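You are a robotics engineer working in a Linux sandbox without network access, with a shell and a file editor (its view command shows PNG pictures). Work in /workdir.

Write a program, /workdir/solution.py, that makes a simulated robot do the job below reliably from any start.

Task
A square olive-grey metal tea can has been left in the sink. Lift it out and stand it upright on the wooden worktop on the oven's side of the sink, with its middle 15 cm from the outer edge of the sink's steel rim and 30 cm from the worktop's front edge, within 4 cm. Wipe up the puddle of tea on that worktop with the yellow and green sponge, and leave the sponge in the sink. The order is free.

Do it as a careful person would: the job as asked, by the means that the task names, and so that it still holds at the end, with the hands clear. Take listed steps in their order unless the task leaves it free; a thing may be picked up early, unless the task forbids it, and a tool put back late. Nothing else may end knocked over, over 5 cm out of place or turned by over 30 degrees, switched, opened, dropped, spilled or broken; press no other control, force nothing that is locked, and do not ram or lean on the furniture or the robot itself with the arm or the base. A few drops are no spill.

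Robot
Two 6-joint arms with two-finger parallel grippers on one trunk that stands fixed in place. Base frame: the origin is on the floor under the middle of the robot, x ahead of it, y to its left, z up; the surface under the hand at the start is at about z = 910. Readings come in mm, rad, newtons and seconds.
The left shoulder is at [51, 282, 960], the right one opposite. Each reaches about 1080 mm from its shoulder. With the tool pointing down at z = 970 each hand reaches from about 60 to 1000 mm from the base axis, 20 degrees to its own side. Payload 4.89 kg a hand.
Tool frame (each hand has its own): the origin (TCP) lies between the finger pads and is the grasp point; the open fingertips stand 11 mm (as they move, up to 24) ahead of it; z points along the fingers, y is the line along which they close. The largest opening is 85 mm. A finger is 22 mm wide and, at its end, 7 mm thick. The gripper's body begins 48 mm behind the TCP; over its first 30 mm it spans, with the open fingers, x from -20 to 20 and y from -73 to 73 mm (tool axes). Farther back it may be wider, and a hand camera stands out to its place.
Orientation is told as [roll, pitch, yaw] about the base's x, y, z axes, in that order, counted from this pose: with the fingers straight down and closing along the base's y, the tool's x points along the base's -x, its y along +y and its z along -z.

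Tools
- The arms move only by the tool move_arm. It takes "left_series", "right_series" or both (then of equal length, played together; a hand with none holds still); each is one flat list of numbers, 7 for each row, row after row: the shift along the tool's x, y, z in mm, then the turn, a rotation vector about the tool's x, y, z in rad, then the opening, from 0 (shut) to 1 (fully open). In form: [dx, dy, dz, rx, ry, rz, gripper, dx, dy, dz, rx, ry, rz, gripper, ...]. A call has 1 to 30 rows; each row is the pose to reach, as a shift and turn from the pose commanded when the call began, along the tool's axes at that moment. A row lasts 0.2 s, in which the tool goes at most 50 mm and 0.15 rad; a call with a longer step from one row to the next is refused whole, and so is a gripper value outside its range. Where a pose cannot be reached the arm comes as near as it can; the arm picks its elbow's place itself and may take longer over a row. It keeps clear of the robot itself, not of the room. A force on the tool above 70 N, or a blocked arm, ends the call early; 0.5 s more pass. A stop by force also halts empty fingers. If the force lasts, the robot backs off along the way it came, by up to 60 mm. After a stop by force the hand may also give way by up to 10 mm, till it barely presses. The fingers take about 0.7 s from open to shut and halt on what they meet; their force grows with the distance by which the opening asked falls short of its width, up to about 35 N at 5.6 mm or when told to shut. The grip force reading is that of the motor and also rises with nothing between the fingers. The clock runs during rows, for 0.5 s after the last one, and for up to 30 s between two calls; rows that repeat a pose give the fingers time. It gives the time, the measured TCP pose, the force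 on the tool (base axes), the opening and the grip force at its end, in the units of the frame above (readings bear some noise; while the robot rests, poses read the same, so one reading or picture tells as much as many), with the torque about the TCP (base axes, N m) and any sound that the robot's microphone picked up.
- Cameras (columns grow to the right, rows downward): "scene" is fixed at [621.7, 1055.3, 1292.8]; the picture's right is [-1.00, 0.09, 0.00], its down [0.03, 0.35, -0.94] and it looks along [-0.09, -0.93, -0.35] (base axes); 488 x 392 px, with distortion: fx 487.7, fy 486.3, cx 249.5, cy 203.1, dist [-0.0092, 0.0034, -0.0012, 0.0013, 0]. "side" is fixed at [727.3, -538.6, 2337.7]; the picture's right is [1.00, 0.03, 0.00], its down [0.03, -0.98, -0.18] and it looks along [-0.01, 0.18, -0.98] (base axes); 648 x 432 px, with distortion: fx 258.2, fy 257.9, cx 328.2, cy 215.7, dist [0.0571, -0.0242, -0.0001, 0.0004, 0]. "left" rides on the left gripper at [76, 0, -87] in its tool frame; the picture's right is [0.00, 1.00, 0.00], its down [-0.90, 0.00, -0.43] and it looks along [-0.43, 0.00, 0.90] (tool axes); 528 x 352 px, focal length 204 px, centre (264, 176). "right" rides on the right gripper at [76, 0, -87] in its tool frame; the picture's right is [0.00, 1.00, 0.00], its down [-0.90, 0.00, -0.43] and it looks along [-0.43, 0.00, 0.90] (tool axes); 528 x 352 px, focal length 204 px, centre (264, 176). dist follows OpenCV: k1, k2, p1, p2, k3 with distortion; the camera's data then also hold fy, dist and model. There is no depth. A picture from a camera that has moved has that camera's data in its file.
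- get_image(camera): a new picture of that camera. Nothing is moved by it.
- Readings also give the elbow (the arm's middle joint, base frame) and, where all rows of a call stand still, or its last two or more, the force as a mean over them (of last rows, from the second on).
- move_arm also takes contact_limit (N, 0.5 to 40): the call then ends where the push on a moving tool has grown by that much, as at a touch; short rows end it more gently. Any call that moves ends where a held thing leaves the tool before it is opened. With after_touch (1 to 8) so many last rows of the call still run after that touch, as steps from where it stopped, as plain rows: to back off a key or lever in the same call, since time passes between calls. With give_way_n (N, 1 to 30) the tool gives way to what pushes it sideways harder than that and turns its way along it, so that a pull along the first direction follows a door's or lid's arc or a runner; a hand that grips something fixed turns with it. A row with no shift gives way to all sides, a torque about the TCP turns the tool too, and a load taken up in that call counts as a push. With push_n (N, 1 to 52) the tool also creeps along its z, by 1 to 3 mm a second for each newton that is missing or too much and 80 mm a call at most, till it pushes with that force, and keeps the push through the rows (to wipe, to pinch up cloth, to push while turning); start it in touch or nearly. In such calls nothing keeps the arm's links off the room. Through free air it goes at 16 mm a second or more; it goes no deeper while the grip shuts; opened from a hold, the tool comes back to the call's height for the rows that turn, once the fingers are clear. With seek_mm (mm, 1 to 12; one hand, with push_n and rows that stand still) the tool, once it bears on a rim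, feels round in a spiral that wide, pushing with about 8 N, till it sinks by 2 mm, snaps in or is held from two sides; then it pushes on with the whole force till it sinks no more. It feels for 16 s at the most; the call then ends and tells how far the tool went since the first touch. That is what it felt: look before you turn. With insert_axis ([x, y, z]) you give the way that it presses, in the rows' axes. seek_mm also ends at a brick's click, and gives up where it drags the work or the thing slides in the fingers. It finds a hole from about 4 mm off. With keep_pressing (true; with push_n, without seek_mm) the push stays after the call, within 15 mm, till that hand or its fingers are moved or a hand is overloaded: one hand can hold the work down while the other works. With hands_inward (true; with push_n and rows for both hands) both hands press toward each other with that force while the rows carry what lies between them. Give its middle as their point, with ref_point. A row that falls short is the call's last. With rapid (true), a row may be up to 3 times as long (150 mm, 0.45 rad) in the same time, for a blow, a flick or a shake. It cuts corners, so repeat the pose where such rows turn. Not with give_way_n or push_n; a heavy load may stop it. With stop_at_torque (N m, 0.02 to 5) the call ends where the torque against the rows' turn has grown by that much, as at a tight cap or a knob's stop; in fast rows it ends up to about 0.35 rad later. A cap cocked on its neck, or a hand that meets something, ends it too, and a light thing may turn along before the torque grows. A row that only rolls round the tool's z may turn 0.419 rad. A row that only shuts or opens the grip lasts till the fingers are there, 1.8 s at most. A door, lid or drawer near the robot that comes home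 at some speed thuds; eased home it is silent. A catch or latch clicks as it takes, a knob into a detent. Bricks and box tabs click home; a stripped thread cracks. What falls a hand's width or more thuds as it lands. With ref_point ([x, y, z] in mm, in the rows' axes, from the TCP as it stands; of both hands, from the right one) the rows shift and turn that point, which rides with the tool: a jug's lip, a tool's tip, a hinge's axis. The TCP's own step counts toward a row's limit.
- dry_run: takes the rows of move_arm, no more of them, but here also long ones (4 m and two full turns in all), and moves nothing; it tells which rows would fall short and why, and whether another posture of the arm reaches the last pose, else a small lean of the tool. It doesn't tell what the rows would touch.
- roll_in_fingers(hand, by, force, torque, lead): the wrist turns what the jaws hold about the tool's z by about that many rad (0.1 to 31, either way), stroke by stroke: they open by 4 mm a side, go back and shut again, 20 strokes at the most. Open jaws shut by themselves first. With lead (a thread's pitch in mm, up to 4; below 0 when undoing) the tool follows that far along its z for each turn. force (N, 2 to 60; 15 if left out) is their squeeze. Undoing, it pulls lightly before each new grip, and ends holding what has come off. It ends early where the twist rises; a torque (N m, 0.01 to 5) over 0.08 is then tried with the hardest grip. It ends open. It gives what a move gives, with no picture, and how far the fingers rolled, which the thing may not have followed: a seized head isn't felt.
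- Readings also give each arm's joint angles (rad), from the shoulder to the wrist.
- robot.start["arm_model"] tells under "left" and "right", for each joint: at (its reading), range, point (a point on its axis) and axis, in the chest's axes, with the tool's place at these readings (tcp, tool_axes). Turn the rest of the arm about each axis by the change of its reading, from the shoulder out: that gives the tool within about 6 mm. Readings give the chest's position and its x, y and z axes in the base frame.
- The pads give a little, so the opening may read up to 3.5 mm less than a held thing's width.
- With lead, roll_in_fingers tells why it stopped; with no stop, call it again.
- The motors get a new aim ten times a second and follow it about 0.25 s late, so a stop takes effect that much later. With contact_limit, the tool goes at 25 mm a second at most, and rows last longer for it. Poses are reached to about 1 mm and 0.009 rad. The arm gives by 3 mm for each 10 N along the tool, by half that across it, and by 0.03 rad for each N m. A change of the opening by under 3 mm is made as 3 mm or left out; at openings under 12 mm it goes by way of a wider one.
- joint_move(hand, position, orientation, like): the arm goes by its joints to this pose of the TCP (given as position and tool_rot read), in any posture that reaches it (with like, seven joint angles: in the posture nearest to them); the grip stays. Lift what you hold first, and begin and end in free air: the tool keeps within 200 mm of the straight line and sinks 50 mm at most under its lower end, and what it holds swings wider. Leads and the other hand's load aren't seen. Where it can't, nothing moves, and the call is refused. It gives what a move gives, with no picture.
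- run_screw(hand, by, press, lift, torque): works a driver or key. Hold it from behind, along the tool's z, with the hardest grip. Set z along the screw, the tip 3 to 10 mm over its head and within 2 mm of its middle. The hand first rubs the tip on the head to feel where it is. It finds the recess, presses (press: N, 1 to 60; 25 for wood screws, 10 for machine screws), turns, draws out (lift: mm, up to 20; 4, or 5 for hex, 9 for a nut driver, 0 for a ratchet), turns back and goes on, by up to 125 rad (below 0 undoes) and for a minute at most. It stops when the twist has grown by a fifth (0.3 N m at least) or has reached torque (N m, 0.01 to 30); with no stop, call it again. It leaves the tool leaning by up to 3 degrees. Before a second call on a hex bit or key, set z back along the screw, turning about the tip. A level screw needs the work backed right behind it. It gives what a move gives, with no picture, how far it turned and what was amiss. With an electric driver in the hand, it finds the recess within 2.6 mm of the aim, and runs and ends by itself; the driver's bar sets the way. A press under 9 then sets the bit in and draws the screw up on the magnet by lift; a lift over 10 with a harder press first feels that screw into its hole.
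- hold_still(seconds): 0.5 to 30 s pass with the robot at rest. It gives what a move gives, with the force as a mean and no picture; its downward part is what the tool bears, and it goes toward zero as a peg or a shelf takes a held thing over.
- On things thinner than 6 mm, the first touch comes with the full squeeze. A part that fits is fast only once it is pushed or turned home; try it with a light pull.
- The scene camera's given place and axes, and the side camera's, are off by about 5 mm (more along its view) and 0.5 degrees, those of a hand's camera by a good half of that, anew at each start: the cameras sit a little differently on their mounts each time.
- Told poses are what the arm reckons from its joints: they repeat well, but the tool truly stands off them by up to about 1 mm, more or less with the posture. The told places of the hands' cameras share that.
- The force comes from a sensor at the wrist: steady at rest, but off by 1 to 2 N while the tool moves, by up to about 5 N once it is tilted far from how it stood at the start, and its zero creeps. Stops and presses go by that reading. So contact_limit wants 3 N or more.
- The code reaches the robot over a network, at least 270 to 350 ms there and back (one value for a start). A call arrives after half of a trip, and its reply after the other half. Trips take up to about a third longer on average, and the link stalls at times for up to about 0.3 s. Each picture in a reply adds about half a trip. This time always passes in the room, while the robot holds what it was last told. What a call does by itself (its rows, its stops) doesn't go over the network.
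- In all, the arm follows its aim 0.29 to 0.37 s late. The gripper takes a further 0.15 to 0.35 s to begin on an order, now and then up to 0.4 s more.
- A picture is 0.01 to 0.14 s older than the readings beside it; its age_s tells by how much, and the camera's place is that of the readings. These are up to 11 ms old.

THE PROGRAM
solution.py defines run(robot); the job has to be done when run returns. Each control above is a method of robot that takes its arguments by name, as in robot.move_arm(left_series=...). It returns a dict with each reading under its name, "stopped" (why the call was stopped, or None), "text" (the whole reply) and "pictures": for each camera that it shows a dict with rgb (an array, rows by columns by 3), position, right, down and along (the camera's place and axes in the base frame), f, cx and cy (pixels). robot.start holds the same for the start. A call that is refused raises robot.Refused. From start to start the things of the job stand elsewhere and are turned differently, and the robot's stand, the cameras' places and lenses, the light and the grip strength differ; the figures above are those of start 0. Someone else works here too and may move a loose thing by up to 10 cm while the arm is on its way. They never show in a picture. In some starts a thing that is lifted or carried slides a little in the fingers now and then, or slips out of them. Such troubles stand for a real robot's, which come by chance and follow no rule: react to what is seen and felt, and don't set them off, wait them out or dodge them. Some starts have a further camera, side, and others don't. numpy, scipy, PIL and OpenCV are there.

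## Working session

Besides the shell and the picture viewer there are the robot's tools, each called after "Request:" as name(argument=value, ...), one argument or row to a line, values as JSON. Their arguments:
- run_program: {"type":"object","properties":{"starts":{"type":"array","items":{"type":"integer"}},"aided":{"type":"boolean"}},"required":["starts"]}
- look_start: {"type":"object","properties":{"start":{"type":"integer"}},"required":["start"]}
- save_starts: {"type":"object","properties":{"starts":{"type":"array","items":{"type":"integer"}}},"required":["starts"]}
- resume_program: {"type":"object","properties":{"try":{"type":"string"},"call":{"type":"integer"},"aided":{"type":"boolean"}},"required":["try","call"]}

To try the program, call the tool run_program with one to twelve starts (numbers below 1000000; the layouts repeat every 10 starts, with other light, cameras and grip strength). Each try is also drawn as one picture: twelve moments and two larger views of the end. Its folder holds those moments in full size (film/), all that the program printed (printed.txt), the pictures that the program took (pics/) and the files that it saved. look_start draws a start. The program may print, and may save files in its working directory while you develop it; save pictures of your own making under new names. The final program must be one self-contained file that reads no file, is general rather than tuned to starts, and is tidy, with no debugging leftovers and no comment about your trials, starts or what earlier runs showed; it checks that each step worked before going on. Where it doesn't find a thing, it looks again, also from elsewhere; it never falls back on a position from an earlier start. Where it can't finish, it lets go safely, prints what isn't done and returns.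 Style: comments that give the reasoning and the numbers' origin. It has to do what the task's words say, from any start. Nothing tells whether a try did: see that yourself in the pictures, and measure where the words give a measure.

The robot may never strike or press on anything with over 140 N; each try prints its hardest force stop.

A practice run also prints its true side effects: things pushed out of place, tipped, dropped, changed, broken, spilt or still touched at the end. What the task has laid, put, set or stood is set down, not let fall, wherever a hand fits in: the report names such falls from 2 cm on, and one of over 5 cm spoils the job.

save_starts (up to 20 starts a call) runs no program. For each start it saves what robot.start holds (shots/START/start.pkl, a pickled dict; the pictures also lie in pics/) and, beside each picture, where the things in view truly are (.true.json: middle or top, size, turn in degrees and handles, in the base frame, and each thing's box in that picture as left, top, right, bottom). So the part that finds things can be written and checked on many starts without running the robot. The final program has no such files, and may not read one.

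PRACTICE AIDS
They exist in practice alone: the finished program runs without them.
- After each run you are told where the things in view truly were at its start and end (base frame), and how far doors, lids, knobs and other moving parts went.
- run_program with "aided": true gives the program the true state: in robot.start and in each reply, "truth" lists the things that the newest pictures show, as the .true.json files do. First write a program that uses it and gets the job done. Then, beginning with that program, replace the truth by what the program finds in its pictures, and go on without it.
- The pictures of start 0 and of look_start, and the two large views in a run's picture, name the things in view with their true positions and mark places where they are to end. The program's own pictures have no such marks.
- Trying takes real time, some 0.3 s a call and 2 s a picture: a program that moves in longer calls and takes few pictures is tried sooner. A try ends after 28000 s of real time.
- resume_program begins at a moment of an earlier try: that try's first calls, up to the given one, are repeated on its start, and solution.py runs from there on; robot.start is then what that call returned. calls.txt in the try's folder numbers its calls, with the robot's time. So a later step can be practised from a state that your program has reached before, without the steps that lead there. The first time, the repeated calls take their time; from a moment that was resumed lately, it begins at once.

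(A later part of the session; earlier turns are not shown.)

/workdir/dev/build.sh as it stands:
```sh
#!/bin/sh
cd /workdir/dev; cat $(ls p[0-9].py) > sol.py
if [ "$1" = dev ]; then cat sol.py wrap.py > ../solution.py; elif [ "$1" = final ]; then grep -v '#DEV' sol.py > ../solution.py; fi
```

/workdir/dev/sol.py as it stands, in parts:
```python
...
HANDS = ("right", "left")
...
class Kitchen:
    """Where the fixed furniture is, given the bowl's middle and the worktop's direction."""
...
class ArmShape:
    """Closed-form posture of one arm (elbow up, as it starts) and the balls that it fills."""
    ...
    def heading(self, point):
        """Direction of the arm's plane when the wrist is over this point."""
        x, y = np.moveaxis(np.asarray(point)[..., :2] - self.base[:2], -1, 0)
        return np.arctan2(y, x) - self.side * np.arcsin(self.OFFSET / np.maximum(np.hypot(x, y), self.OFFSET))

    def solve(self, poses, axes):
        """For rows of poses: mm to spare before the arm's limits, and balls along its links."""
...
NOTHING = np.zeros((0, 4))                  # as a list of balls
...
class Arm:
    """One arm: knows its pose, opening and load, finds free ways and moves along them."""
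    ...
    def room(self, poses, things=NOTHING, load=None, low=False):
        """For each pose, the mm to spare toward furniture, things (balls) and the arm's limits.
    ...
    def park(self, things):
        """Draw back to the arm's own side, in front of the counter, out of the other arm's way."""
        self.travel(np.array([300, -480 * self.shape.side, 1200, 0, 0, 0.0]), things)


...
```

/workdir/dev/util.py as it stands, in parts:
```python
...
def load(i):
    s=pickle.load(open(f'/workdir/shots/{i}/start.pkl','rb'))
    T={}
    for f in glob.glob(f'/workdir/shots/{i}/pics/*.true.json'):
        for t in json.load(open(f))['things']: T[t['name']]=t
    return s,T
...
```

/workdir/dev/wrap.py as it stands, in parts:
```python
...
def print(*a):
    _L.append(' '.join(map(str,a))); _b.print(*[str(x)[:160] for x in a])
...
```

```bash
cd /workdir/dev && sed -n 1,330p p5*.py
```

```text
# --------------------------------------------------------------------------------------- the job

class Handling:
    """How one of the two things is found and held."""

    def __init__(self, name, find, depth, squeeze, rolls, speed):
        self.name, self.find = name, find
        self.depth = depth          # of the TCP under its top
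        self.squeeze = squeeze      # the opening asked
        self.rolls = rolls          # sideways leans of the hand that it puts up with
        self.speed = speed          # of carrying, mm/s


# The pads lie along the can's top 35 mm; an opening well under its 75 mm gives the full
# force. The sponge is pinched from 60 to 44 mm across its middle; the fingertips then stay 8 mm
# above its underside.
THE_CAN = Handling("can", find_can, 22.0, 62.0, (0.0,), 120.0)
THE_SPONGE = Handling("sponge", find_sponge, 3.0, 44.0, (0.0, -0.2, 0.2), 150.0)
YAWS = np.radians(np.arange(-270, 271, 15))     # of the hand, to choose from

# Which arm takes a thing and how, whether it wipes with it or tips it up, and where it may set it down.
Plan = collections.namedtuple("Plan", "arm grasp wiping tipping spots")


class Hold:
    """How a thing sits in the hand, and so how the hand has to stand to set it down."""

    def __init__(self, kind, box, grasp, tipping=False):
        """For tipping, the leaning hand swings through a quarter turn, to lean the other way."""
        swing = -np.sign(grasp[4]) * np.pi / 2 * tipping
        self.kind, self.pitch, self.yaw = kind, grasp[4] + swing, grasp[5]
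        self.resting = Box(np.zeros(3), 0, box.half, box.tilt - abs(swing))
        # Where the TCP is over the resting thing's foot, for a hand without yaw.
        self.offset = self.resting.centre + turn_y(swing) @ turn_z(-grasp[5]) @ (grasp[:3] - box.centre)
        # Its balls in tool axes. Taken with a sideways lean, it squares up between the pads.
        balls, level = box.balls(), grasp * [1, 1, 1, 0, 1, 1]
        self.load = np.c_[(balls[:, :3] - grasp[:3]) @ axes_of(level), balls[:, 3]]


class Job:
    def __init__(self, robot):
        self.robot = robot
        self.arms = {hand: Arm(robot, hand) for hand in HANDS}
        self.active = self.hold = None                  # the arm at work and its hold on a thing
        self.unused_pictures = robot.start["pictures"]
        self.kitchen = self.goal = self.tea = None
        self.seen = {THE_CAN: None, THE_SPONGE: None}   # where each was last seen or is expected
        self.sure = set()       # those that have been seen since they were last touched
        self.fallen = set()     # those that slipped: wherever they landed, they are set down anew
        self.wipes = 0

    @property
    def held(self):
        return self.hold and self.hold.kind

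    # ---- looking

    def things(self, but=None):
        """Balls of the can and the sponge, unless in the hand."""
        return np.concatenate([NOTHING] + [box.balls() for kind, box in self.seen.items()
                                           if box is not None and kind not in (but, self.held)])

    def nearest_first(self, point):
        return sorted(self.arms.values(), key=lambda arm: np.linalg.norm((arm.shape.base - point)[:2]))

    def use(self, arm):
        """Make this the arm at work, with the other one out of its way."""
        if arm is not self.active:
            for other in self.arms.values():
                if other is not arm:
                    other.park(self.things())
            self.active = arm
        return arm

    def look(self, spots):
        """Views of spots, each a point in the kitchen's frame, a distance and a heading."""
        for arm in self.nearest_first(self.kitchen.to_base(np.mean([point for point, _, _ in spots], axis=0))):
            self.use(arm)
            views = [arm.look_at(self.kitchen.to_base(point), distance, yaw, self.things())
                     for point, distance, yaw in spots]
            if any(views):
                return [view for view in views if view]
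        raise Trouble("neither hand can get a view")

    def look_into_sink(self, again=False):
        # From two sides, so that the fingers or the rim hide no corner in both views.
        return self.look([((0, 60, 790), 370, 0.8), ((0, -60, 790), 370, -0.8)] if again else
                         [((0, -100, 790), 360, 0.0), ((0, 100, 790), 360, 0.0)])

    def look_over_worktop(self, again=False):
        # Turned to the right, the camera doesn't see the window mirrored in the worktop.
        return self.look([((70, -720, WORKTOP_Z), 420, 0.0), ((-190, -580, WORKTOP_Z), 420, -0.4),
                          ((70, -430, WORKTOP_Z), 420, -1.0)] if again else
                         [((-125, -430, WORKTOP_Z), 380, 0.0), ((-80, -740, WORKTOP_Z), 400, -0.7)])

    def sight(self, kind, views, within=np.inf):
        """Note where the views show the thing, within this distance of where it was. False if they don't."""
        spots, expected = self.kitchen.surfaces(8), self.seen[kind]
        if expected is not None:
            spots = spots[np.linalg.norm((spots - expected.centre)[:, :2], axis=1) < within]
        box = kind.find(views, self.kitchen, spots)
        if box is None:
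            self.sure.discard(kind)
            return False
        if expected is not None and expected.tilt == UPSIDE_DOWN and box.tilt == UPRIGHT:
            box.tilt = UPSIDE_DOWN      # that was felt, and holds till it is tipped
        self.seen[kind] = box
        self.sure.add(kind)
        return True

    def locate(self, kind):
        """Look for the thing where it should be, then everywhere, then everywhere from other sides."""
        if self.seen[kind] is not None:
            point = self.kitchen.to_local(self.seen[kind].centre)
            if self.sight(kind, self.look([(point, 370, 0.5), (point, 370, -0.5)]), 200):
                return
        for again in (False, True):
            if self.sight(kind, self.look_into_sink(again) + self.look_over_worktop(again)):
                return
        raise Trouble(f"the {kind.name} is nowhere to be seen")

    def look_for_tea(self, views):
        for view, (kind, box) in itertools.product(views, self.seen.items()):
            if box is not None and kind is not self.held and not box.in_sink():
                view.hide(box.balls()[:, :3], 30)
        self.tea.update(views)

    def settle_kitchen(self, views, near=None):
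        self.kitchen = find_sink(views, near)
        if self.kitchen is None:
            raise Trouble("the sink isn't to be seen")
        for arm in self.arms.values():
            arm.kitchen = self.kitchen

    def survey(self):
        """Find the sink, the worktop's edge, the two things and the tea."""
        pictures, self.unused_pictures = self.unused_pictures, None
        if pictures is None:    # a further attempt: from higher up, though not above the window sill
            for arm in self.arms.values():
                arm.line(shifted(arm.pose, [0, 0, np.clip(1300 - arm.pose[2], 0, 60)]))
            pictures = {name: self.robot.get_image(camera=name)["pictures"][name] for name in (*HANDS, "scene")}
        views = [arm.view(pictures[hand]) for hand, arm in self.arms.items()]
        self.settle_kitchen(views + [View(pictures["scene"])])
        # The hands' own cameras are nearer and their places better known, so they have the last word.
        sink = self.look_into_sink()
        self.settle_kitchen(views + sink, self.kitchen)
        self.sight(THE_CAN, sink)
        self.tea, top = Tea(self.kitchen), []
        for again in (False, True):
            top += self.look_over_worktop(again)
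            front = find_front_edge(views + top, self.kitchen)
            self.sight(THE_SPONGE, top)
            self.look_for_tea(top)
            if front is not None and THE_SPONGE in self.sure and self.tea.wet.any():
                break
        if front is None:
            raise Trouble("the worktop's front edge isn't to be seen")
        self.goal = self.kitchen.to_base([front + GOAL_FROM_FRONT, -RIM_SIDE - GOAL_FROM_RIM, WORKTOP_Z])

    # ---- planning

    def resting_merits(self, arm, hold, points, yaws):
        """Poses in which the held thing rests on the points, and their merits.

        The merit is the room to spare, up to 30 mm, less a little for turning and for standing
        close to the other thing; -inf where it is too tight.
        """
        things = self.things(but=hold.kind)
        poses = np.c_[points + turn_z(yaws) @ hold.offset, np.tile([0, hold.pitch], (len(points), 1)), yaws]
        room = np.minimum.reduce([arm.room(poses, things, NOTHING, low=True),
                                  arm.room(shifted(poses, [0, 0, LIFT]), things, hold.load),
                                  arm.room(backed_off(poses, HOVER), things, NOTHING)])
        if hold.resting.tilt == LYING:      # it has to be taken again, by a hand that leans over its lid
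            for lean in np.radians([-30, 30]):
                leaning = np.c_[poses[:, :4], np.full(len(poses), lean), yaws]
                room = np.minimum(room, arm.room(backed_off(leaning, HOVER), things, NOTHING))
        merits = np.minimum(room, 30) - 2 * np.abs(yaws - (arm.pose[5] if hold is self.hold else hold.yaw))
        if len(things):
            merits -= 0.05 * np.maximum(200 - cdist(poses[:, :2], things[:, :2]).min(1), 0)
        return poses, np.where(room > 8, merits, -np.inf)

    def set_down_poses(self, arm, hold, spots):
        """Poses that set the held thing down on the spots, turned any way, and their merits."""
        return self.resting_merits(arm, hold, np.repeat(spots, len(YAWS), 0), np.tile(YAWS, len(spots)))

    def wiping_path(self, arm, hold):
        """The merit and the corners of the best path to and fro over the tea."""
        turns = turn_z(YAWS)
        tea = self.tea.points() @ turns
        # The sponge goes broadside: its ends stand 35 mm beyond the tea, and each stroke begins
        # and ends with all of it past the tea.
        low, high = tea.min(1) + [10, -40, 0], tea.max(1) + [-10, 40, 0]
        corners = np.einsum("nij,cnj->cni", turns, np.where(grid((0, 1), (0, 1), (0,))[:, None], high, low))
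        poses, merits = self.resting_merits(arm, hold, corners.reshape(-1, 3), np.tile(YAWS, 4))
        merits = merits.reshape(4, -1).min(0)
        best = np.argmax(merits)
        first, last = poses.reshape(2, 2, -1, 6)[:, :, best]
        # Strokes are half the sponge's length apart at most, so each spot is passed twice.
        strokes = np.linspace(first, last, int(abs(high[best, 0] - low[best, 0]) / SPONGE[0]) + 2)
        return merits[best], np.concatenate([stroke[::(-1) ** k] for k, stroke in enumerate(strokes)])

    def grasps(self, arm, kind, tipping):
        """The grasps for which the arm has room, with their merits: leaning counts against them."""
        box, things = self.seen[kind], self.things(but=kind)
        yaws = wrapped(box.yaw, box.symmetry) + np.arange(-2 * np.pi, 2.1 * np.pi, box.symmetry)
        angles = grid(kind.rolls, np.radians(np.arange(-40, 41, 10)), yaws)
        if tipping:     # the hand leans over the end that is to come up, and ends leaning by 60 degrees at most
            lean = angles[:, 1] * np.cos(angles[:, 2] - box.yaw) if box.tilt == LYING else np.abs(angles[:, 1])
            angles = angles[lean > np.radians(25)]
        poses = np.c_[np.tile(box.grip_point(kind.depth), (len(angles), 1)), angles]
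        room = np.minimum.reduce([arm.room(poses, things, NOTHING, low=kind is THE_SPONGE),
                                  arm.room(shifted(poses, [0, 0, LIFT]), things, NOTHING),
                                  arm.room(backed_off(poses, HOVER), things, NOTHING)])
        merits = (np.minimum(room, 30) - 20 * np.abs(angles[:, 1]) * (not tipping) - 60 * np.abs(angles[:, 0])
                  - 2 * np.abs(angles[:, 2] - arm.shape.heading(box.centre)))
        return poses[room > 4], merits[room > 4]

    def final_spots(self, kind):
        if kind is THE_CAN:
            return self.goal[None]
        return self.kitchen.to_base(grid(np.arange(-120, 121, 30), np.arange(-160, 161, 40), [FLOOR_Z]))

    def passing_spots(self):
        """Spots of the worktop, well within the reach of both arms, where a thing can be taken anew."""
        spots = self.kitchen.to_base(grid(np.arange(-220, 101, 40), np.arange(-500, -339, 40), [WORKTOP_Z]))
        farthest = cdist(spots[:, :2], [arm.shape.base[:2] for arm in self.arms.values()]).max(1)
        return spots[np.argsort(farthest)[:12]]

    def plan(self, kind):
        """The way that gets the thing farthest: with its chore and to its place, else part of that, or None."""
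        box = self.seen[kind]
        wet, toppled = kind is THE_SPONGE and self.wiping_needed(), box.tilt != UPRIGHT
        ways = [(wet, toppled, self.final_spots(kind)), (wet, toppled, self.passing_spots())]
        if wet or toppled:
            ways.append((False, False, self.passing_spots()))
        for wiping, tipping, spots in ways:
            options = []
            for arm in self.arms.values():
                onward = {}
                for grasp, merit in zip(*self.grasps(arm, kind, tipping)):
                    if grasp[4] not in onward:      # with any yaw it sits much the same in the hand
                        hold = Hold(kind, box, grasp, tipping)
                        onward[grasp[4]] = (self.set_down_poses(arm, hold, spots)[1].max()
                                            + (self.wiping_path(arm, hold)[0] if wiping else 0))
                    # Staying with the arm at work saves a change of arms.
                    options.append((merit + onward[grasp[4]] + 5 * (arm is self.active), arm, grasp))
            for merit, arm, grasp in sorted(options, key=lambda option: -option[0])[:8]:
                if merit > -np.inf and arm.route(arm.pose, backed_off(grasp, HOVER), self.things()) is not None:
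                    return Plan(arm, grasp, wiping, tipping, spots)
        return None

    # ---- handling

    def approach(self, kind):
        """Bring a hand over the thing and look again, until it is where it was expected. Gives the plan."""
        for _ in range(4):
            plan, expected = self.plan(kind), self.seen[kind]
            if plan is None:
                self.sure.discard(kind)
                if expected.in_sink():
                    self.draw_from_wall(kind)
                raise Trouble(f"neither hand could get at the {kind.name}")
            self.use(plan.arm).travel(backed_off(plan.grasp, HOVER), self.things())
            if not self.sight(kind, [plan.arm.view()], 150):
                raise Trouble(f"the {kind.name} isn't where it was")
            box = self.seen[kind]
            change = np.r_[box.grip_point(kind.depth) - plan.grasp[:3], 0, 0,
                           wrapped(box.yaw - expected.yaw, box.symmetry)]
            if pose_distance(change, 0) < 9 and box.tilt == expected.tilt:
                return plan._replace(grasp=plan.grasp + change)
            print(f"The {kind.name} isn't as it was expected: planning anew.")
        raise Trouble(f"the {kind.name} seems to be elsewhere at each look")

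    def draw_from_wall(self, kind):
        """Slide the thing toward the bowl's middle, with shut fingers on its top, to make room beside it."""
        box, things = self.seen[kind], self.things(but=kind)
        inward = (self.kitchen.origin - box.centre) * [1, 1, 0]
        inward *= 50 / max(np.linalg.norm(inward), 50)      # a finger's room and as much again
        angles = grid((0,), np.radians([-30, -15, 0, 15, 30]), YAWS)
        poses = np.c_[np.tile(box.centre + [0, 0, box.height / 2], (len(angles), 1)), angles]
        poses = backed_off(poses, fingertip(0))
        for arm in self.nearest_first(box.centre):
            room = np.min([arm.room(shifted(poses, by), things) for by in ([0, 0, 0], inward, [0, 0, LIFT])], 0)
            costs = 20 * np.abs(angles[:, 1]) + 2 * np.abs(angles[:, 2] - arm.pose[5]) - np.minimum(room, 30)
            above = shifted(poses, [0, 0, LIFT])
            if self.use(arm).first_reached(above[room > 4], costs[room > 4], self.things()):
                arm.grip(0)
                arm.touch_down(arm.pose[2] - LIFT)
                arm.line(shifted(arm.pose, inward - [0, 0, 1.5]), 40)   # 5 N more: the arm gives 3 mm for 10 N
                arm.line(shifted(arm.pose, [0, 0, LIFT]), 60)
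                return

    def pick(self, kind, plan):
        arm, box = plan.arm, self.seen[kind]
        self.sure.discard(kind)
        # The fingers pass the can by 3.5 mm on each side. If one lands on it, try just beside.
        for aside in (0, 3, -3):
            aim = shifted(plan.grasp, aside * axes_of(plan.grasp)[:, 1])
            arm.line(backed_off(aim, HOVER - 15), 60)
            if not arm.line(aim, 25, contact_limit=6):
                break
        else:
            raise Trouble(f"a finger met the {kind.name}")
        arm.grip(kind.squeeze)
        if not arm.holds():
            self.seen[kind] = None
            raise Trouble(f"the {kind.name} isn't between the fingers")
        self.hold = Hold(kind, box, plan.grasp, plan.tipping)
        # The lid is 78 mm wide and the body 75: so the grip tells if a fallen can's lid is at the far end.
        if kind is THE_CAN and kind in self.fallen and self.hold.resting.tilt == UPRIGHT:
            self.hold.resting.tilt = UPRIGHT if arm.reading("width") > 76.5 else UPSIDE_DOWN
        arm.load = self.hold.load
        arm.line(shifted(aim, [0, 0, LIFT]), 60)

    def put(self, arm, spots):
        hold = self.hold
        poses, merits = self.set_down_poses(arm, hold, spots)
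        roomy = merits > -np.inf
        if not arm.first_reached(shifted(poses[roomy], [0, 0, LIFT]), -merits[roomy], self.things(), hold.kind.speed):
            raise Trouble(f"no room to set the {hold.kind.name} down")
        arm.touch_down(arm.pose[2] - LIFT)
        if hold.resting.tilt == UPRIGHT:
            self.fallen.discard(hold.kind)
        self.release(arm)
        self.sight(hold.kind, [arm.view()], 100)

    def release(self, arm):
        """Open the hand; what it held is expected on the surface below."""
```

```bash
cd /workdir/dev && sed -n 329,450p p5*.py
```

```text
    def release(self, arm):
        """Open the hand; what it held is expected on the surface below."""
        hold, self.hold = self.hold, None
        foot = [*arm.pose[:2], self.kitchen.surface_under(arm.pose[:3])]
        self.seen[hold.kind] = Box(foot, arm.pose[5], hold.resting.half, hold.resting.tilt)
        arm.let_go()

    def wiping_needed(self):
        return self.tea.wet.any() and self.wipes < 6      # what outlasts six wipes is a stain

    def wipe(self, arm):
        """Wipe and look, until the worktop is dry."""
        for _ in range(3):
            if not self.wiping_needed():
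                return
            merit, path = self.wiping_path(arm, self.hold)
            if merit == -np.inf:
                raise Trouble("the sponge doesn't reach the tea")
            arm.travel(shifted(path[0], [0, 0, LIFT]), self.things(), THE_SPONGE.speed)
            arm.touch_down(path[0, 2])
            path[:, 2] = arm.pose[2] - 2        # the sponge gives 1 mm a newton: about 5 N in all
            for corner in path:
                arm.line(corner, 70)
            arm.line(shifted(arm.pose, [0, 0, LIFT]), 80)
            self.wipes += 1
            # Past the sponge on the side away from the window, whose glare would hide the tea.
            view = arm.look_at(self.tea.points().mean(0), 250, -0.5, self.things(), across=-0.75)
            self.look_for_tea([view or arm.view()])

    def in_place(self, kind):
        if kind not in self.sure:
            return False
        box = self.seen[kind]
        if kind is THE_SPONGE:
            return box.in_sink()
        # Half of the task's 40 mm is left for the errors of seeing.
        return box.tilt == UPRIGHT and np.linalg.norm((box.centre - self.goal)[:2]) < 20

    def bring(self, kind):
        """Take the thing to its place, the sponge by way of the tea; from hand to hand if need be."""
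        for _ in range(6):
            if kind not in self.sure:
                self.locate(kind)
            wanted = kind in self.fallen or (kind is THE_SPONGE and self.wiping_needed())
            if self.in_place(kind) and not wanted:
                return
            plan = self.approach(kind)
            self.pick(kind, plan)
            if plan.wiping:
                self.wipe(plan.arm)
            self.put(plan.arm, plan.spots)
        raise Trouble(f"the {kind.name} isn't in its place yet")

    def inspect(self):
        """A last look at everything, with empty hands."""
        views = self.look_into_sink()
        views += self.look_over_worktop()
        for kind in self.seen:
            if not self.sight(kind, views, 150):
                self.locate(kind)
        self.look_for_tea(views)

    # ---- keeping on

    def recover(self, last_resort):
        """Leave the hand at work empty and in free air, setting down what it still holds."""
        arm = self.active
        if self.held is None:
            if arm is not None and self.kitchen is not None:
                arm.let_go()
        elif not len(arm.load):
            self.fallen.add(self.held)
            self.release(arm)
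        elif last_resort:       # straight down onto whatever is there
            z = self.kitchen.surface_under(arm.pose[:3]) + self.hold.offset[2]
            arm.line(np.r_[arm.pose[:2], z, arm.pose[3:]], 20, contact_limit=6)
            self.release(arm)
        else:
            self.put(arm, np.r_[self.passing_spots(), self.final_spots(THE_SPONGE)])

    def insist(self, step, *arguments):
        """Do a step, and after trouble again, five times at the most."""
        failed_recoveries = 0
        for attempt in range(5):
            try:
                if attempt or self.held is not None:
                    failed_recoveries += 1
                    self.recover(last_resort=failed_recoveries > 2)
                    failed_recoveries = 0
                return step(*arguments)
            except (Trouble, self.robot.Refused) as trouble:
                print(f"Trouble: {trouble}")

    def withdraw(self):
        if self.active is not None and self.kitchen is not None:
            self.active.park(self.things())

    def undone(self):
        if self.goal is None:
            return ["anything, since the sink and the worktop weren't found"]
        return [text for text, done in (
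            ("wiping up the tea", self.tea.reach is not None and not self.tea.wet.any()),
            ("leaving the sponge in the sink", self.in_place(THE_SPONGE)),
            ("standing the can in its place", self.in_place(THE_CAN))) if not done]

    def work(self):
        self.insist(self.survey)
        for _ in range(3):
            if self.goal is None or not self.undone():
                break
            self.insist(self.bring, THE_SPONGE)
            self.insist(self.bring, THE_CAN)
            self.insist(self.inspect)
        self.insist(self.withdraw)
        print("Not done: " + "; ".join(self.undone()) + "." if self.undone() else "The job is done.")


def run(robot):
    Job(robot).work()
```

```bash
cd /workdir && ls runs/019_start27 && grep -n "" runs/019_start27/log.txt | sed -n 1,200p | cut -c1-260 | tail -90; cat dev/wrap.py
```

```text
calls.txt
film
film.png
log.txt
pics
printed.txt
solution.py
views.pkl
88:  #74 t191.9 left 13r [613.4, -125.6, 1033.7] [0.009, -1.028, 0.513] F [-1.2, 1.9, -2.3] w 75.2 22.3  
89:  #75 t195.1 left 17r [613.2, -126.0, 996.7] [0.011, -1.026, 0.513] F [-0.4, 1.1, -2.2] w 75.2 22.0  
90:Trouble: the left hand didn't get where it was sent
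91:  #76 t196.7 left 11r [613.2, -126.0, 996.8] [0.011, -1.026, 0.513] F [-0.5, 1.3, -2.1] w 75.2 21.5  
92:Trouble: the left hand didn't get where it was sent
93:  #77 t198.2 left 11r [613.2, -126.0, 996.8] [0.011, -1.026, 0.513] F [-0.3, 1.3, -2.1] w 75.2 22.0  
94:Trouble: the left hand didn't get where it was sent
95:  #78 t199.6 left 5r [613.2, -126.0, 996.8] [0.011, -1.026, 0.513] F [-0.4, 1.2, -2.3] w 75.2 21.6  
96:Trouble: the left hand didn't get where it was sent
97:  #79 t201.2 left 11r [613.2, -126.0, 996.8] [0.011, -1.026, 0.513] F [-0.4, 1.1, -2.2] w 75.2 21.7  
98:Trouble: the left hand didn't get where it was sent
99:  #80 t202.6 left 11r [613.2, -126.0, 996.8] [0.011, -1.026, 0.513] F [-0.4, 1.3, -2.2] w 75.2 21.4  
100:Trouble: the left hand didn't get where it was sent
101:  #81 t204.0 left 5r [613.2, -126.0, 996.8] [0.011, -1.026, 0.513] F [-0.3, 1.3, -2.1] w 75.2 21.6  
102:Trouble: the left hand didn't get where it was sent
103:  #82 t205.3 left 5r [613.2, -126.0, 996.8] [0.011, -1.026, 0.513] F [-0.4, 1.1, -2.0] w 75.2 22.2  
104:Trouble: the left hand didn't get where it was sent
105:  #83 t206.9 left 5r [613.2, -126.0, 996.8] [0.011, -1.026, 0.513] F [-0.5, 1.2, -2.1] w 75.2 22.0  
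106:Trouble: the left hand didn't get where it was sent
107:  #84 t208.4 left 11r [613.2, -126.0, 996.8] [0.009, -1.026, 0.513] F [-0.6, 1.0, -2.1] w 75.2 21.9  
108:Trouble: the left hand didn't get where it was sent
109:  #85 t210.0 left 11r [613.2, -126.0, 996.8] [0.011, -1.026, 0.513] F [-0.4, 1.0, -2.1] w 75.2 21.2  
110:Trouble: the left hand didn't get where it was sent
111:  #86 t211.3 left 5r [613.4, -125.9, 996.4] [0.011, -1.026, 0.513] F [-0.4, 1.0, -2.1] w 75.2 21.4  
112:Trouble: the left hand didn't get where it was sent
113:  #87 t212.7 left 5r [613.3, -125.9, 996.5] [0.011, -1.026, 0.513] F [-0.5, 1.0, -2.3] w 75.2 21.5  
114:Trouble: the left hand didn't get where it was sent
115:  #88 t214.1 left 5r [613.4, -125.9, 996.5] [0.009, -1.026, 0.513] F [-0.4, 1.1, -2.1] w 75.2 21.9  
116:Trouble: the left hand didn't get where it was sent
117:  #89 t215.6 left 11r [613.4, -125.9, 996.5] [0.011, -1.026, 0.513] F [-0.5, 1.1, -2.2] w 75.2 22.3  
118:Trouble: the left hand didn't get where it was sent
119:  #90 t217.1 left 11r [613.3, -125.9, 996.5] [0.011, -1.026, 0.513] F [-0.5, 1.2, -2.0] w 75.2 21.8  
120:Trouble: the left hand didn't get where it was sent
121:  #91 t218.5 left 5r [613.3, -125.9, 996.5] [0.011, -1.026, 0.513] F [-0.4, 1.1, -2.3] w 75.2 21.3  
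122:Trouble: the left hand didn't get where it was sent
123:  #92 t219.8 left 5r [613.4, -125.9, 996.5] [0.011, -1.026, 0.513] F [-0.4, 1.3, -2.3] w 75.2 22.4  
124:Trouble: the left hand didn't get where it was sent
125:  #93 t221.2 left 5r [613.3, -125.9, 996.5] [0.011, -1.026, 0.513] F [-0.5, 1.0, -2.1] w 75.2 22.2  
126:Trouble: the left hand didn't get where it was sent
127:  #94 t222.7 left 11r [613.4, -125.9, 996.5] [0.011, -1.026, 0.513] F [-0.5, 1.0, -2.3] w 75.2 21.4  
128:Trouble: the left hand didn't get where it was sent
129:  #95 t224.2 left 11r [613.4, -125.9, 996.5] [0.009, -1.026, 0.513] F [-0.4, 1.1, -2.2] w 75.2 22.3  
130:Trouble: the left hand didn't get where it was sent
131:  #96 t225.6 left 5r [613.3, -125.9, 996.5] [0.011, -1.026, 0.513] F [-0.5, 1.1, -2.2] w 75.2 22.2  
132:Trouble: the left hand didn't get where it was sent
133:  #97 t227.0 left 5r [613.3, -125.9, 996.5] [0.011, -1.026, 0.513] F [-0.4, 1.0, -2.2] w 75.2 22.3  
134:Trouble: the left hand didn't get where it was sent
135:  #98 t228.4 left 5r [613.3, -125.9, 996.5] [0.011, -1.026, 0.513] F [-0.5, 1.1, -2.4] w 75.2 21.8  
136:Trouble: the left hand didn't get where it was sent
137:  #99 t229.9 left 11r [613.3, -125.9, 996.5] [0.011, -1.026, 0.513] F [-0.4, 1.1, -2.3] w 75.2 22.1  
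138:Trouble: the left hand didn't get where it was sent
139:  #100 t231.4 left 11r [613.3, -125.9, 996.5] [0.011, -1.026, 0.513] F [-0.7, 1.3, -2.3] w 75.2 21.9  
140:Trouble: the left hand didn't get where it was sent
141:  #101 t232.8 left 5r [613.4, -125.9, 996.5] [0.011, -1.026, 0.513] F [-0.5, 1.2, -2.3] w 75.2 21.9  
142:Trouble: the left hand didn't get where it was sent
143:  #102 t234.2 left 5r [613.3, -125.9, 996.5] [0.011, -1.026, 0.513] F [-0.3, 1.4, -2.3] w 75.2 21.8  
144:Trouble: the left hand didn't get where it was sent
145:  #103 t235.6 left 5r [613.4, -125.9, 996.5] [0.011, -1.026, 0.513] F [-0.5, 1.1, -2.3] w 75.2 21.7  
146:Trouble: the left hand didn't get where it was sent
147:  #104 t237.1 left 11r [613.3, -125.9, 996.5] [0.011, -1.026, 0.513] F [-0.4, 1.1, -2.2] w 75.2 21.8  
148:Trouble: the left hand didn't get where it was sent
149:  #105 t238.5 left 11r [613.3, -125.9, 996.5] [0.011, -1.026, 0.513] F [-0.4, 1.2, -2.1] w 75.2 21.6  
150:Trouble: the left hand didn't get where it was sent
151:  #106 t239.9 left 5r [613.3, -125.9, 996.5] [0.011, -1.026, 0.513] F [-0.2, 1.1, -2.2] w 75.2 21.8  
152:Trouble: the left hand didn't get where it was sent
153:  #107 t241.2 left 5r [613.3, -125.9, 996.5] [0.011, -1.026, 0.513] F [-0.4, 1.2, -2.3] w 75.2 21.9  
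154:Trouble: the left hand didn't get where it was sent
155:  #108 t242.6 left 5r [613.4, -125.9, 996.5] [0.011, -1.026, 0.513] F [-0.2, 1.1, -2.3] w 75.2 21.7  
156:Trouble: the left hand didn't get where it was sent
157:  #109 t244.1 left 11r [613.4, -125.9, 996.5] [0.009, -1.026, 0.513] F [-0.5, 1.0, -2.1] w 75.2 21.6  
158:Trouble: the left hand didn't get where it was sent
159:  #110 t245.5 left 11r [613.3, -125.9, 996.5] [0.011, -1.026, 0.513] F [-0.2, 1.1, -2.1] w 75.2 21.8  
160:Trouble: the left hand didn't get where it was sent
161:  #111 t246.9 left 5r [613.5, -126.3, 996.0] [0.011, -1.026, 0.513] F [-0.5, 1.2, -2.2] w 75.2 21.7  
162:Trouble: the left hand didn't get where it was sent
163:  #112 t248.2 left 5r [613.4, -126.3, 996.0] [0.009, -1.026, 0.513] F [-0.6, 1.1, -2.3] w 75.2 22.0  
164:Trouble: the left hand didn't get where it was sent
165:  #113 t249.6 left 5r [613.5, -126.3, 996.0] [0.011, -1.026, 0.513] F [-0.4, 1.0, -2.2] w 75.2 21.9  
166:Trouble: the left hand didn't get where it was sent
167:  #114 t251.2 left 11r [613.4, -126.3, 996.0] [0.011, -1.026, 0.513] F [-0.4, 1.3, -2.3] w 75.2 22.1  
168:Trouble: the left hand didn't get where it was sent
169:  #115 t252.7 left 11r [613.4, -126.3, 996.0] [0.011, -1.026, 0.513] F [-0.2, 1.1, -2.1] w 75.2 21.9  
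170:Trouble: the left hand didn't get where it was sent
171:  #116 t254.1 left 5r [613.4, -126.3, 996.0] [0.011, -1.026, 0.513] F [-0.4, 0.9, -2.0] w 75.2 21.5  
172:Trouble: the left hand didn't get where it was sent
173:  #117 t255.4 left 5r [613.5, -126.3, 996.0] [0.009, -1.026, 0.513] F [-0.4, 0.9, -2.2] w 75.2 22.1  
174:Trouble: the left hand didn't get where it was sent
175:  #118 t256.9 left 5r [613.5, -126.3, 996.0] [0.011, -1.026, 0.513] F [-0.4, 1.0, -2.2] w 75.2 22.0  
176:Trouble: the left hand didn't get where it was sent
177:Not done: standing the can in its place.


# ---- development wrapper (logging only)
import pickle as _pk, time as _time, traceback as _tb, builtins as _b
_LOG=[]; _T={}; _L=[]
def print(*a):
    _L.append(' '.join(map(str,a))); _b.print(*[str(x)[:160] for x in a])
class _Spy:
    def __init__(s,r):
        s.r=r; s.start=r.start; s.Refused=r.Refused; s.note(r.start); s.n=0; s.t=0
    def note(s,rep):
        for t in rep.get('truth',[]): _T[t['name']]=t
    def __getattr__(s,name):
        f=getattr(s.r,name)
        def call(**kw):
            rep=f(**kw); s.note(rep); s.n+=1
            if name in('move_arm','hold_still'):
                h=s.h='left' if 'left_series' in kw else 'right' if 'right_series' in kw else s.h
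                s.t=rep['clock']
                _L.append(f"  #{s.n} t{rep['clock']} {h} {len(kw.get(h+'_series',[]))//7}r {rep[h+'_position']} {rep[h+'_tool_rot']} F {rep[h+'_ft_force']} w {rep[h+'_width']} {rep[h+'_grasp_force']} {(rep['stopped'] or '')[:110]} {[l for l in rep['text'].splitlines() if 'sound' in l or 'heard' in l or 'leant' in l] or ''}")
                for l in rep['text'].splitlines():
                    if 'leant' in l: _b.print('!!',s.n,l)
            else: _L.append(f"  #{s.n} {name} {kw}")
            return rep
        return call
_view=Arm.view
def _v(self,picture=None):
    picture=picture or self.robot.get_image(camera=self.hand)["pictures"][self.hand]
    _LOG.append(dict(n=self.robot.n,pic=picture,hand=self.hand,told=self.told.copy(),width=self.reading('width'),mount=self.mount,load=self.load,truth=dict(_T),kitchen=None if self.kitchen is None else (*self.kitchen.origin[:2],self.kitchen.yaw)))
    return _view(self,picture)
Arm.view=_v
_sight=Job.sight
def _s(self,kind,views,*a):
    best_box.q=0; r=_sight(self,kind,views,*a); b=self.seen[kind]
    _L.append(f"SIGHT {kind.name} q{best_box.q:.2f} {(b.centre.round(1).tolist(),round(float(np.degrees(b.yaw))),round(float(np.degrees(b.tilt)))) if r else None} view {len(_LOG)-1}"); return r
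Job.sight=_s
_upd=Tea.update
def _u(self,views):
    _upd(self,views); _L.append(f"TEA {self.wet.sum()} {self.points().mean(0).round() if self.wet.any() else ''} view {len(_LOG)-1}")
Tea.update=_u
def run(robot):
    spy=_Spy(robot); job=Job(spy)
    try: job.work()
    except Exception: _b.print(_tb.format_exc())
    finally:
        _b.print('calls',spy.n,'t',spy.t,'cpu',round(_time.process_time()),'wipes',job.wipes,'goal',None if job.goal is None else job.goal.round(),'sinkq',round(find_sink.q,2))
        _pk.dump(_LOG,open('views.pkl','wb')); open('log.txt','w').write('\n'.join(_L))
```

```bash
cd /workdir && sed -n 70,80p runs/019_start27/calls.txt | cut -c1-250; cat > solution.py <<'EOF'
import numpy as np, time
from scipy.spatial.transform import Rotation
TOOL_DOWN = np.diag([-1.0, 1.0, -1.0])
def axes_of(p): return Rotation.from_euler("xyz", np.asarray(p)[..., 3:]).as_matrix() @ TOOL_DOWN
def run(robot):
    s=robot.start
    print(s['text'][:1500])
    pose=np.r_[s['left_position'],s['left_tool_rot']]
    A=axes_of(pose)
    rows=np.r_[np.array([0,0,-25.])@A,0,0,0,62/85]
    r=robot.dry_run(left_series=rows.tolist())
    print({k:(v if k!='pictures' else list(v)) for k,v in r.items()})
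    rows=np.r_[np.array([0,0,25.])@A,0,0,0,62/85]
    r=robot.dry_run(left_series=rows.tolist())
    print({k:(v if k!='pictures' else list(v)) for k,v in r.items()})
    print([j['range'] for j in s['arm_model']['left']['joints']] if 'joints' in s['arm_model']['left'] else s['arm_model']['left'])
EOF
```

```text
70 180.7 s move_arm
71 182.5 s move_arm
72 184.7 s move_arm
73 188.3 s move_arm
74 191.9 s move_arm
75 195.1 s move_arm
76 196.7 s move_arm
77 198.2 s move_arm
78 199.6 s move_arm
79 201.2 s move_arm
80 202.6 s move_arm
```

Request:
resume_program(
  try="019_start27",
  call=75,
)

```text
start 27: the program ran to its end; ended at 196 s after 2 calls; force stops 0; side effects: olive tin tipped; olive tin is still touched; picture: runs/020_start27/film.png
truly, at the start (base frame, mm): olive tea tin middle [685.0, 298.0, 787.0], turned -74.0 degrees; right kitchen unit worktop top [638.0, -597.0, 910.0], turned -90.0 degrees; sponge middle [593.0, -551.0, 926.0]; sink bowl inside top [643.0, 300.0, 740.0], turned -90.0 degrees; tap spout middle [800.0, 300.0, 1182.0], turned to 0.0 degrees (shut 0.0, open 60.0); oven mode dial middle [315.0, -195.0, 806.0], turned to 0.0 degrees (shut 0.0, open 270.0); oven temperature dial middle [315.0, -535.0, 806.0], turned to 0.0 degrees (shut 0.0, open 260.0); tea towel middle [500.0, -731.0, 913.0], its own corners [[667.0, -846.0, 911.0], [665.0, -841.0, 913.0], [659.0, -842.0, 914.0], [654.0, -842.0, 916.0]], 26% lying open
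truly, at the end (base frame, mm): olive tea tin middle [628.0, -117.0, 967.0], turned -60.0 degrees; right kitchen unit worktop top [638.0, -597.0, 910.0], turned -90.0 degrees; sponge middle [581.0, 181.0, 756.0]; sink bowl inside top [643.0, 300.0, 740.0], turned -90.0 degrees; oven mode dial middle [315.0, -195.0, 806.0], turned to 0.0 degrees (shut 0.0, open 270.0); oven temperature dial middle [315.0, -535.0, 806.0], turned to 0.0 degrees (shut 0.0, open 260.0); tea towel middle [500.0, -731.0, 913.0], its own corners [[667.0, -846.0, 911.0], [665.0, -841.0, 913.0], [659.0, -842.0, 914.0], [654.0, -842.0, 916.0]], 26% lying open
truly, parts that move: tap spout turns from 0 (shut) to 60 (open) degrees: 0 at the start, 0 to 0 on the way, 0 at the end; oven mode dial turns from 0 (shut) to 270 (open) degrees: 0 at the start, 0 to 0 on the way, 0 at the end; oven temperature dial turns from 0 (shut) to 260 (open) degrees: 0 at the start, 0 to 0 on the way, 0 at the end; tap lever turns from 0 (shut) to 40 (open) degrees: -0 at the start, -0 to -0 on the way, -0 at the end; oven door turns from 0 (shut) to 88 (open) degrees: -0 at the start, -0 to -0 on the way, -0 at the end
clock: 195.1
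left_position: [613.3, -126.2, 996.6]
left_tool_rot: [0.011, -1.026, 0.513]
left_ft_force: [-0.4, 1.1, -2.2]
left_ft_torque: [-0.02, -0.05, -0.12]
left_width: 75.2
left_grasp_force: 21.8
left_joint angles: [0.869, 0.754, 0.0, 1.281, 2.32, 2.573, 1.23]
left_elbow: [243.0, 193.0, 1269.9]
left hand out of reach, approached as far as the arm can: row 11 (row 11: the arm would meet the robot's body; short by 4.0 mm and 0.0 rad)
right_position: [301.5, -481.4, 1198.5]
right_tool_rot: [0.005, 0.0, 0.0]
right_ft_force: [0.0, -0.1, -0.3]
right_ft_torque: [0.05, -0.02, -0.01]
right_width: 85.2
right_grasp_force: 0.0
right_joint angles: [-0.82, -0.644, 0.0, 1.847, 1.199, 1.567, -0.82]
right_elbow: [-108.9, -229.0, 1300.1]
left joints allow a turn about the tool's z of: [0.175, -1.745]
chest position: [-0.2, 0.1, 960.1]
chest axes: [[1.0, 0.0, 0.0], [0.0, 1.0, 0.0], [0.0, 0.0, 1.0]]
{'stopped': None, 'text': "left hand would fall short: row 1 (row 1: the arm would meet the robot's body; short by 25.0 mm and 0.0 rad; no clear posture reaches the last pose from here; it does with the tool turned by [-0.122, -0.07, -0.227] rad about the base axes)", 'left hand would fall short': "row 1 (row 1: the arm would meet the robot's body; short by 25.0 mm and 0.0 rad; no clear posture reaches the last pose from here; it does with the tool turned by [-0.122, -0.07, -0.227] rad about the base axes)", 'pictures': []}
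{'stopped': None, 'text': 'every row is in reach', 'every row is in reach': '', 'pictures': []}
{'at': [0.42446, 0.03316, 0.0, 1.52646, 1.56015, 1.57202, 0.42691], 'range': [[-2.96706, 2.96706], [-1.65806, 1.95477], [0.0, 0.0], [0.03491, 2.86234], [-1.15192, 4.76475], [-2.96706, 2.96706], [-3.05433, 3.05433]], 'point': [[60.0, 420.0, 0.0], [3.2, 294.2, 0.0], [3.2, 294.2, 0.0], [69.9, 407.8, 424.8], [427.1, 246.4, 429.2], [374.8, 130.7, 429.2], [466.0, 89.5, 329.3]], 'axis': [[0.0, 0.0, -1.0], [0.4119, 0.9112, 0.0], [0.0, 0.0, 0.0], [0.4119, 0.9112, 0.0], [-0.4119, -0.9112, 0.0], [0.9112, -0.4119, 0.0007], [-0.0012, -0.0008, 1.0]], 'slides': [False, False, False, False, False, False, False], 'tcp': [466.2, 89.7, 187.2], 'tool_axes': [[-1.0, -0.0024, -0.0012], [-0.0024, 1.0, 0.0008], [0.0012, 0.0008, -1.0]]}
```

```bash
cd /workdir/dev && ./build.sh && cat sol.py > ../solution.py && cat >> ../solution.py <<'EOF'

def run(robot):
    import pickle
    arms={h:Arm(robot,h) for h in HANDS}
    K=Kitchen(690,380,0)
    rng=np.random.default_rng(1)
    out=[]
    for a in arms.values(): a.kitchen=K
    for a in arms.values(): a.park(NOTHING)
    for h,a in arms.items():
        n=0
        while n<220:
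            y=rng.uniform(-600,150) if h=='left' else rng.uniform(-150,600)
            p=np.array([rng.uniform(350,900),y,rng.uniform(780,1300),0,rng.choice([0,0,rng.uniform(-1.1,1.1),rng.uniform(-1.1,1.1)]),0])
            p[5]=a.shape.heading(p[:3])+rng.uniform(-3,3)
            if a.room(p)[0]<5: continue
            # way: first turn yaw in place, then translate, then lean
            mid=np.array([520,-200*a.shape.side,1200,0,0,p[5]])
            way=[a.pose+(mid-a.pose)*s for s in (0.33,0.67,1)]+[np.r_[p[:2],max(p[2],1150),0,0,p[5]],np.r_[p[:2],max(p[2],1150),p[3:]],p]
            if np.any(a.shape.solve(np.array(way),axes_of(np.array(way)))[0]<0): continue
            way=np.array(way); A=axes_of(a.pose)
            rows=np.c_[(way[:,:3]-a.pose[:3])@A,Rotation.from_matrix(A.T@axes_of(way)).as_rotvec(),np.ones(len(way))]
            try: t=robot.dry_run(**{h+'_series':rows.ravel().tolist()})['text']
            except robot.Refused as e: t='REF '+str(e)
            out.append((h,way,t)); n+=1
    pickle.dump((out,robot.start['arm_model'],robot.start['chest position']),open('dry.pkl','wb'))
    print(sum('every row' in t for _,_,t in out),len(out))
EOF
```

```text
(no output)
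```

Request:
run_program(
  starts=[0],
  aided=true,
)

```text
start 0: the program ran to its end; ended at 138 s after 442 calls; force stops 0; side effects: sponge was laid on the spill, not wiped over it; picture: runs/021_start0/film.png
truly, at the start (base frame, mm): olive tea tin middle [578.0, 302.0, 787.0], turned 177.0 degrees; right kitchen unit worktop top [638.0, -547.0, 910.0], turned -90.0 degrees; sponge middle [624.0, -180.0, 926.0]; sink bowl inside top [643.0, 350.0, 740.0], turned -90.0 degrees; tap spout middle [800.0, 350.0, 1182.0], turned to 0.0 degrees (shut 0.0, open 60.0); tap lever middle [878.0, 290.0, 982.0], turned to -0.0 degrees (shut 0.0, open 40.0)
truly, at the end (base frame, mm): olive tea tin middle [578.0, 302.0, 787.0], turned 177.0 degrees; right kitchen unit worktop top [638.0, -547.0, 910.0], turned -90.0 degrees; sponge middle [624.0, -180.0, 926.0]; sink bowl inside top [643.0, 350.0, 740.0], turned -90.0 degrees; oven temperature dial middle [315.0, -485.0, 806.0], turned to 0.0 degrees (shut 0.0, open 260.0); tea towel middle [500.0, -682.0, 913.0], its own corners [[667.0, -796.0, 911.0], [665.0, -791.0, 913.0], [658.0, -792.0, 914.0], [654.0, -792.0, 916.0]], 26% lying open; bar of soap middle [510.0, 760.0, 925.0], turned 100.0 degrees
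truly, parts that move: tap spout turns from 0 (shut) to 60 (open) degrees: 0 at the start, 0 to 0 on the way, 0 at the end; tap lever turns from 0 (shut) to 40 (open) degrees: -0 at the start, -0 to -0 on the way, -0 at the end; oven temperature dial turns from 0 (shut) to 260 (open) degrees: 0 at the start, 0 to 0 on the way, 0 at the end
436 440
```

```bash
cd /workdir/dev && cat > t_dry.py <<'EOF'
import pickle,sys,numpy as np
from sol import *
out,model,chest=pickle.load(open(sys.argv[1],'rb'))
st={'arm_model':model,'chest position':chest}
S={h:ArmShape(st,h) for h in HANDS}
res=[]
for h,way,t in out:
    sp,c,r=S[h].solve(way,axes_of(way))
    up=c[:,17:]   # upper arm
    d=np.hypot(up[...,0],up[...,1])
    k=d.min(1).argmin()
    res.append((d.min(),h,k,up[k,d[k].argmin()].round(),way[-1].round(2),t[:200]))
res.sort(key=lambda x:x[0])
for i,x in enumerate(res):
    if i<25 or 'every' not in x[-1]: print(round(x[0]),*x[1:])
EOF
python t_dry.py ../runs/021_start0/dry.pkl
```

```text
109 left 5 [  38.  102. 1271.] [ 3.7437e+02 -2.7571e+02  9.9956e+02  0.0000e+00  8.4000e-01 -2.7500e+00] every row is in reach
110 left 4 [  69.   86. 1255.] [ 3.7231e+02 -2.5095e+02  9.7812e+02  0.0000e+00  6.0000e-01 -2.4100e+00] every row is in reach
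128 right 4 [  60. -113. 1283.] [3.51450e+02 1.11170e+02 1.24257e+03 0.00000e+00 9.50000e-01 2.11000e+00] every row is in reach
134 left 5 [  67.  116. 1286.] [ 4.5633e+02 -2.0985e+02  9.7351e+02  0.0000e+00  9.4000e-01 -2.8000e+00] every row is in reach
135 right 4 [  90. -100. 1269.] [ 4.4247e+02  1.5624e+02  1.2072e+03  0.0000e+00 -8.9000e-01 -8.7000e-01] every row is in reach
135 left 3 [ 114.   73. 1235.] [ 3.52040e+02 -3.19240e+02  1.06425e+03  0.00000e+00  0.00000e+00
 -8.00000e-01] every row is in reach
147 right 4 [ 114.  -93. 1259.] [3.96300e+02 2.83820e+02 1.01909e+03 0.00000e+00 1.20000e-01 2.59000e+00] every row is in reach
151 left 3 [ 125.   85. 1247.] [ 3.85670e+02 -2.99080e+02  1.01853e+03  0.00000e+00  0.00000e+00
 -8.30000e-01] every row is in reach
154 right 3 [ 109. -109. 1275.] [ 372.93  282.67 1156.12    0.      0.     -1.36] every row is in reach
165 right 5 [  84. -142. 1308.] [4.1774e+02 6.8620e+01 9.4674e+02 0.0000e+00 8.6000e-01 2.0600e+00] every row is in reach
167 left 4 [  96.  136. 1302.] [ 3.6425e+02 -2.5282e+02  9.6965e+02  0.0000e+00  4.0000e-02 -4.8000e-01] every row is in reach
173 right 3 [ 142. -100. 1259.] [4.32170e+02 2.68460e+02 1.08345e+03 0.00000e+00 0.00000e+00 5.50000e-01] every row is in reach
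176 right 3 [  87. -153. 1316.] [ 370.06  240.59 1050.25    0.      0.     -1.82] every row is in reach
177 right 3 [  93. -150. 1313.] [ 370.33  223.84 1213.21    0.      0.      2.81] every row is in reach
178 left 5 [ 145.  103. 1262.] [ 442.65 -262.33 1145.8     0.      0.     -3.17] left hand would fall short: row 3, 4, 5, 6 (row 3: joint 6 at its end (1 is at the shoulder); short by 5.0 mm and 0.227 rad; another posture of the arm reaches the last pose)
182 right 3 [ 135. -122. 1283.] [ 439.55  239.55 1161.93    0.      0.     -1.18] every row is in reach
183 right 5 [ 119. -139. 1301.] [ 4.9778e+02  2.1872e+02  9.5437e+02  0.0000e+00 -3.5000e-01  3.0000e-02] every row is in reach
185 right 3 [ 101. -155. 1316.] [ 4.03860e+02  2.22930e+02  1.04688e+03  0.00000e+00  0.00000e+00
 -3.30000e-01] every row is in reach
185 left 3 [  90.  162. 1322.] [ 3.87360e+02 -2.22810e+02  1.08634e+03  0.00000e+00  0.00000e+00
  7.40000e-01] every row is in reach
185 left 3 [  96.  159. 1319.] [ 3.77410e+02 -1.98400e+02  1.24364e+03  0.00000e+00  0.00000e+00
 -1.50000e-01] every row is in reach
186 right 4 [  72. -171. 1330.] [5.36590e+02 1.30540e+02 1.18574e+03 0.00000e+00 1.02000e+00 2.66000e+00] every row is in reach
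186 left 3 [  78.  169. 1328.] [ 3.66990e+02 -2.22950e+02  1.07744e+03  0.00000e+00  0.00000e+00
 -6.80000e-01] every row is in reach
187 left 3 [  90.  164. 1324.] [ 3.8875e+02 -2.1920e+02  9.6818e+02  0.0000e+00  6.0000e-02  1.8100e+00] every row is in reach
189 right 4 [ 145. -121. 1279.] [5.13120e+02 1.91410e+02 1.06983e+03 0.00000e+00 2.90000e-01 2.41000e+00] every row is in reach
190 right 3 [ 152. -113. 1270.] [ 4.49180e+02  2.22910e+02  1.20717e+03  0.00000e+00  4.20000e-01
 -8.40000e-01] every row is in reach
243 left 0 [ -79.  230. 1338.] [ 398.49  140.56 1104.35    0.      0.     -3.15] left hand would fall short: row 3, 4, 5, 6 (row 3: joint 6 at its end (1 is at the shoulder); short by 6.0 mm and 0.244 rad; another posture of the arm reaches the last pose)
243 left 0 [ -79.  230. 1338.] [ 3.7028e+02  2.5010e+01  1.0789e+03  0.0000e+00 -5.6000e-01 -3.1500e+00] left hand would fall short: row 3, 4, 5, 6 (row 3: joint 6 at its end (1 is at the shoulder); short by 6.0 mm and 0.244 rad; another posture of the arm reaches the last pose)
243 left 0 [ -79.  230. 1338.] [ 354.18   99.15 1223.03    0.      0.     -3.17] left hand would fall short: row 3, 4, 5, 6 (row 3: joint 6 at its end (1 is at the shoulder); short by 6.0 mm and 0.227 rad; another posture of the arm reaches the last pose)
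```

```bash
cd /workdir/dev && cat sol.py > ../solution.py && cat >> ../solution.py <<'EOF'

def run(robot):
    import pickle
    arms={h:Arm(robot,h) for h in HANDS}
    K=Kitchen(690,380,0)
    rng=np.random.default_rng(2)
    out=[]
    for a in arms.values(): a.kitchen=K
    for a in arms.values(): a.park(NOTHING)
    for h,a in arms.items():
        n=0
        while n<300:
            y=rng.uniform(-200,150) if h=='left' else rng.uniform(-200,400)
            p=np.array([rng.uniform(450,800),y,rng.uniform(940,1040),0,rng.choice([-1.05,1.05,-0.87,0.87]),0])
            p[5]=a.shape.heading(p[:3])+rng.uniform(-3,3)
            if a.room(p)[0]<5: continue
            mid=np.array([520,-200*a.shape.side,1200,0,0,p[5]])
            way=[a.pose+(mid-a.pose)*s for s in (0.33,0.67,1)]+[np.r_[p[:2],max(p[2],1150),0,0,p[5]],np.r_[p[:2],p[2]+50,p[3:]],p]
            if np.any(a.shape.solve(np.array(way),axes_of(np.array(way)))[0]<0): continue
            way=np.array(way); A=axes_of(a.pose)
            rows=np.c_[(way[:,:3]-a.pose[:3])@A,Rotation.from_matrix(A.T@axes_of(way)).as_rotvec(),np.ones(len(way))]
            try: t=robot.dry_run(**{h+'_series':rows.ravel().tolist()})['text']
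            except robot.Refused as e: t='REF '+str(e)
            out.append((h,way,t)); n+=1
    pickle.dump((out,robot.start['arm_model'],robot.start['chest position']),open('dry.pkl','wb'))
    print(sum('every row' in t for _,_,t in out),len(out))
EOF
```

```text
(no output)
```

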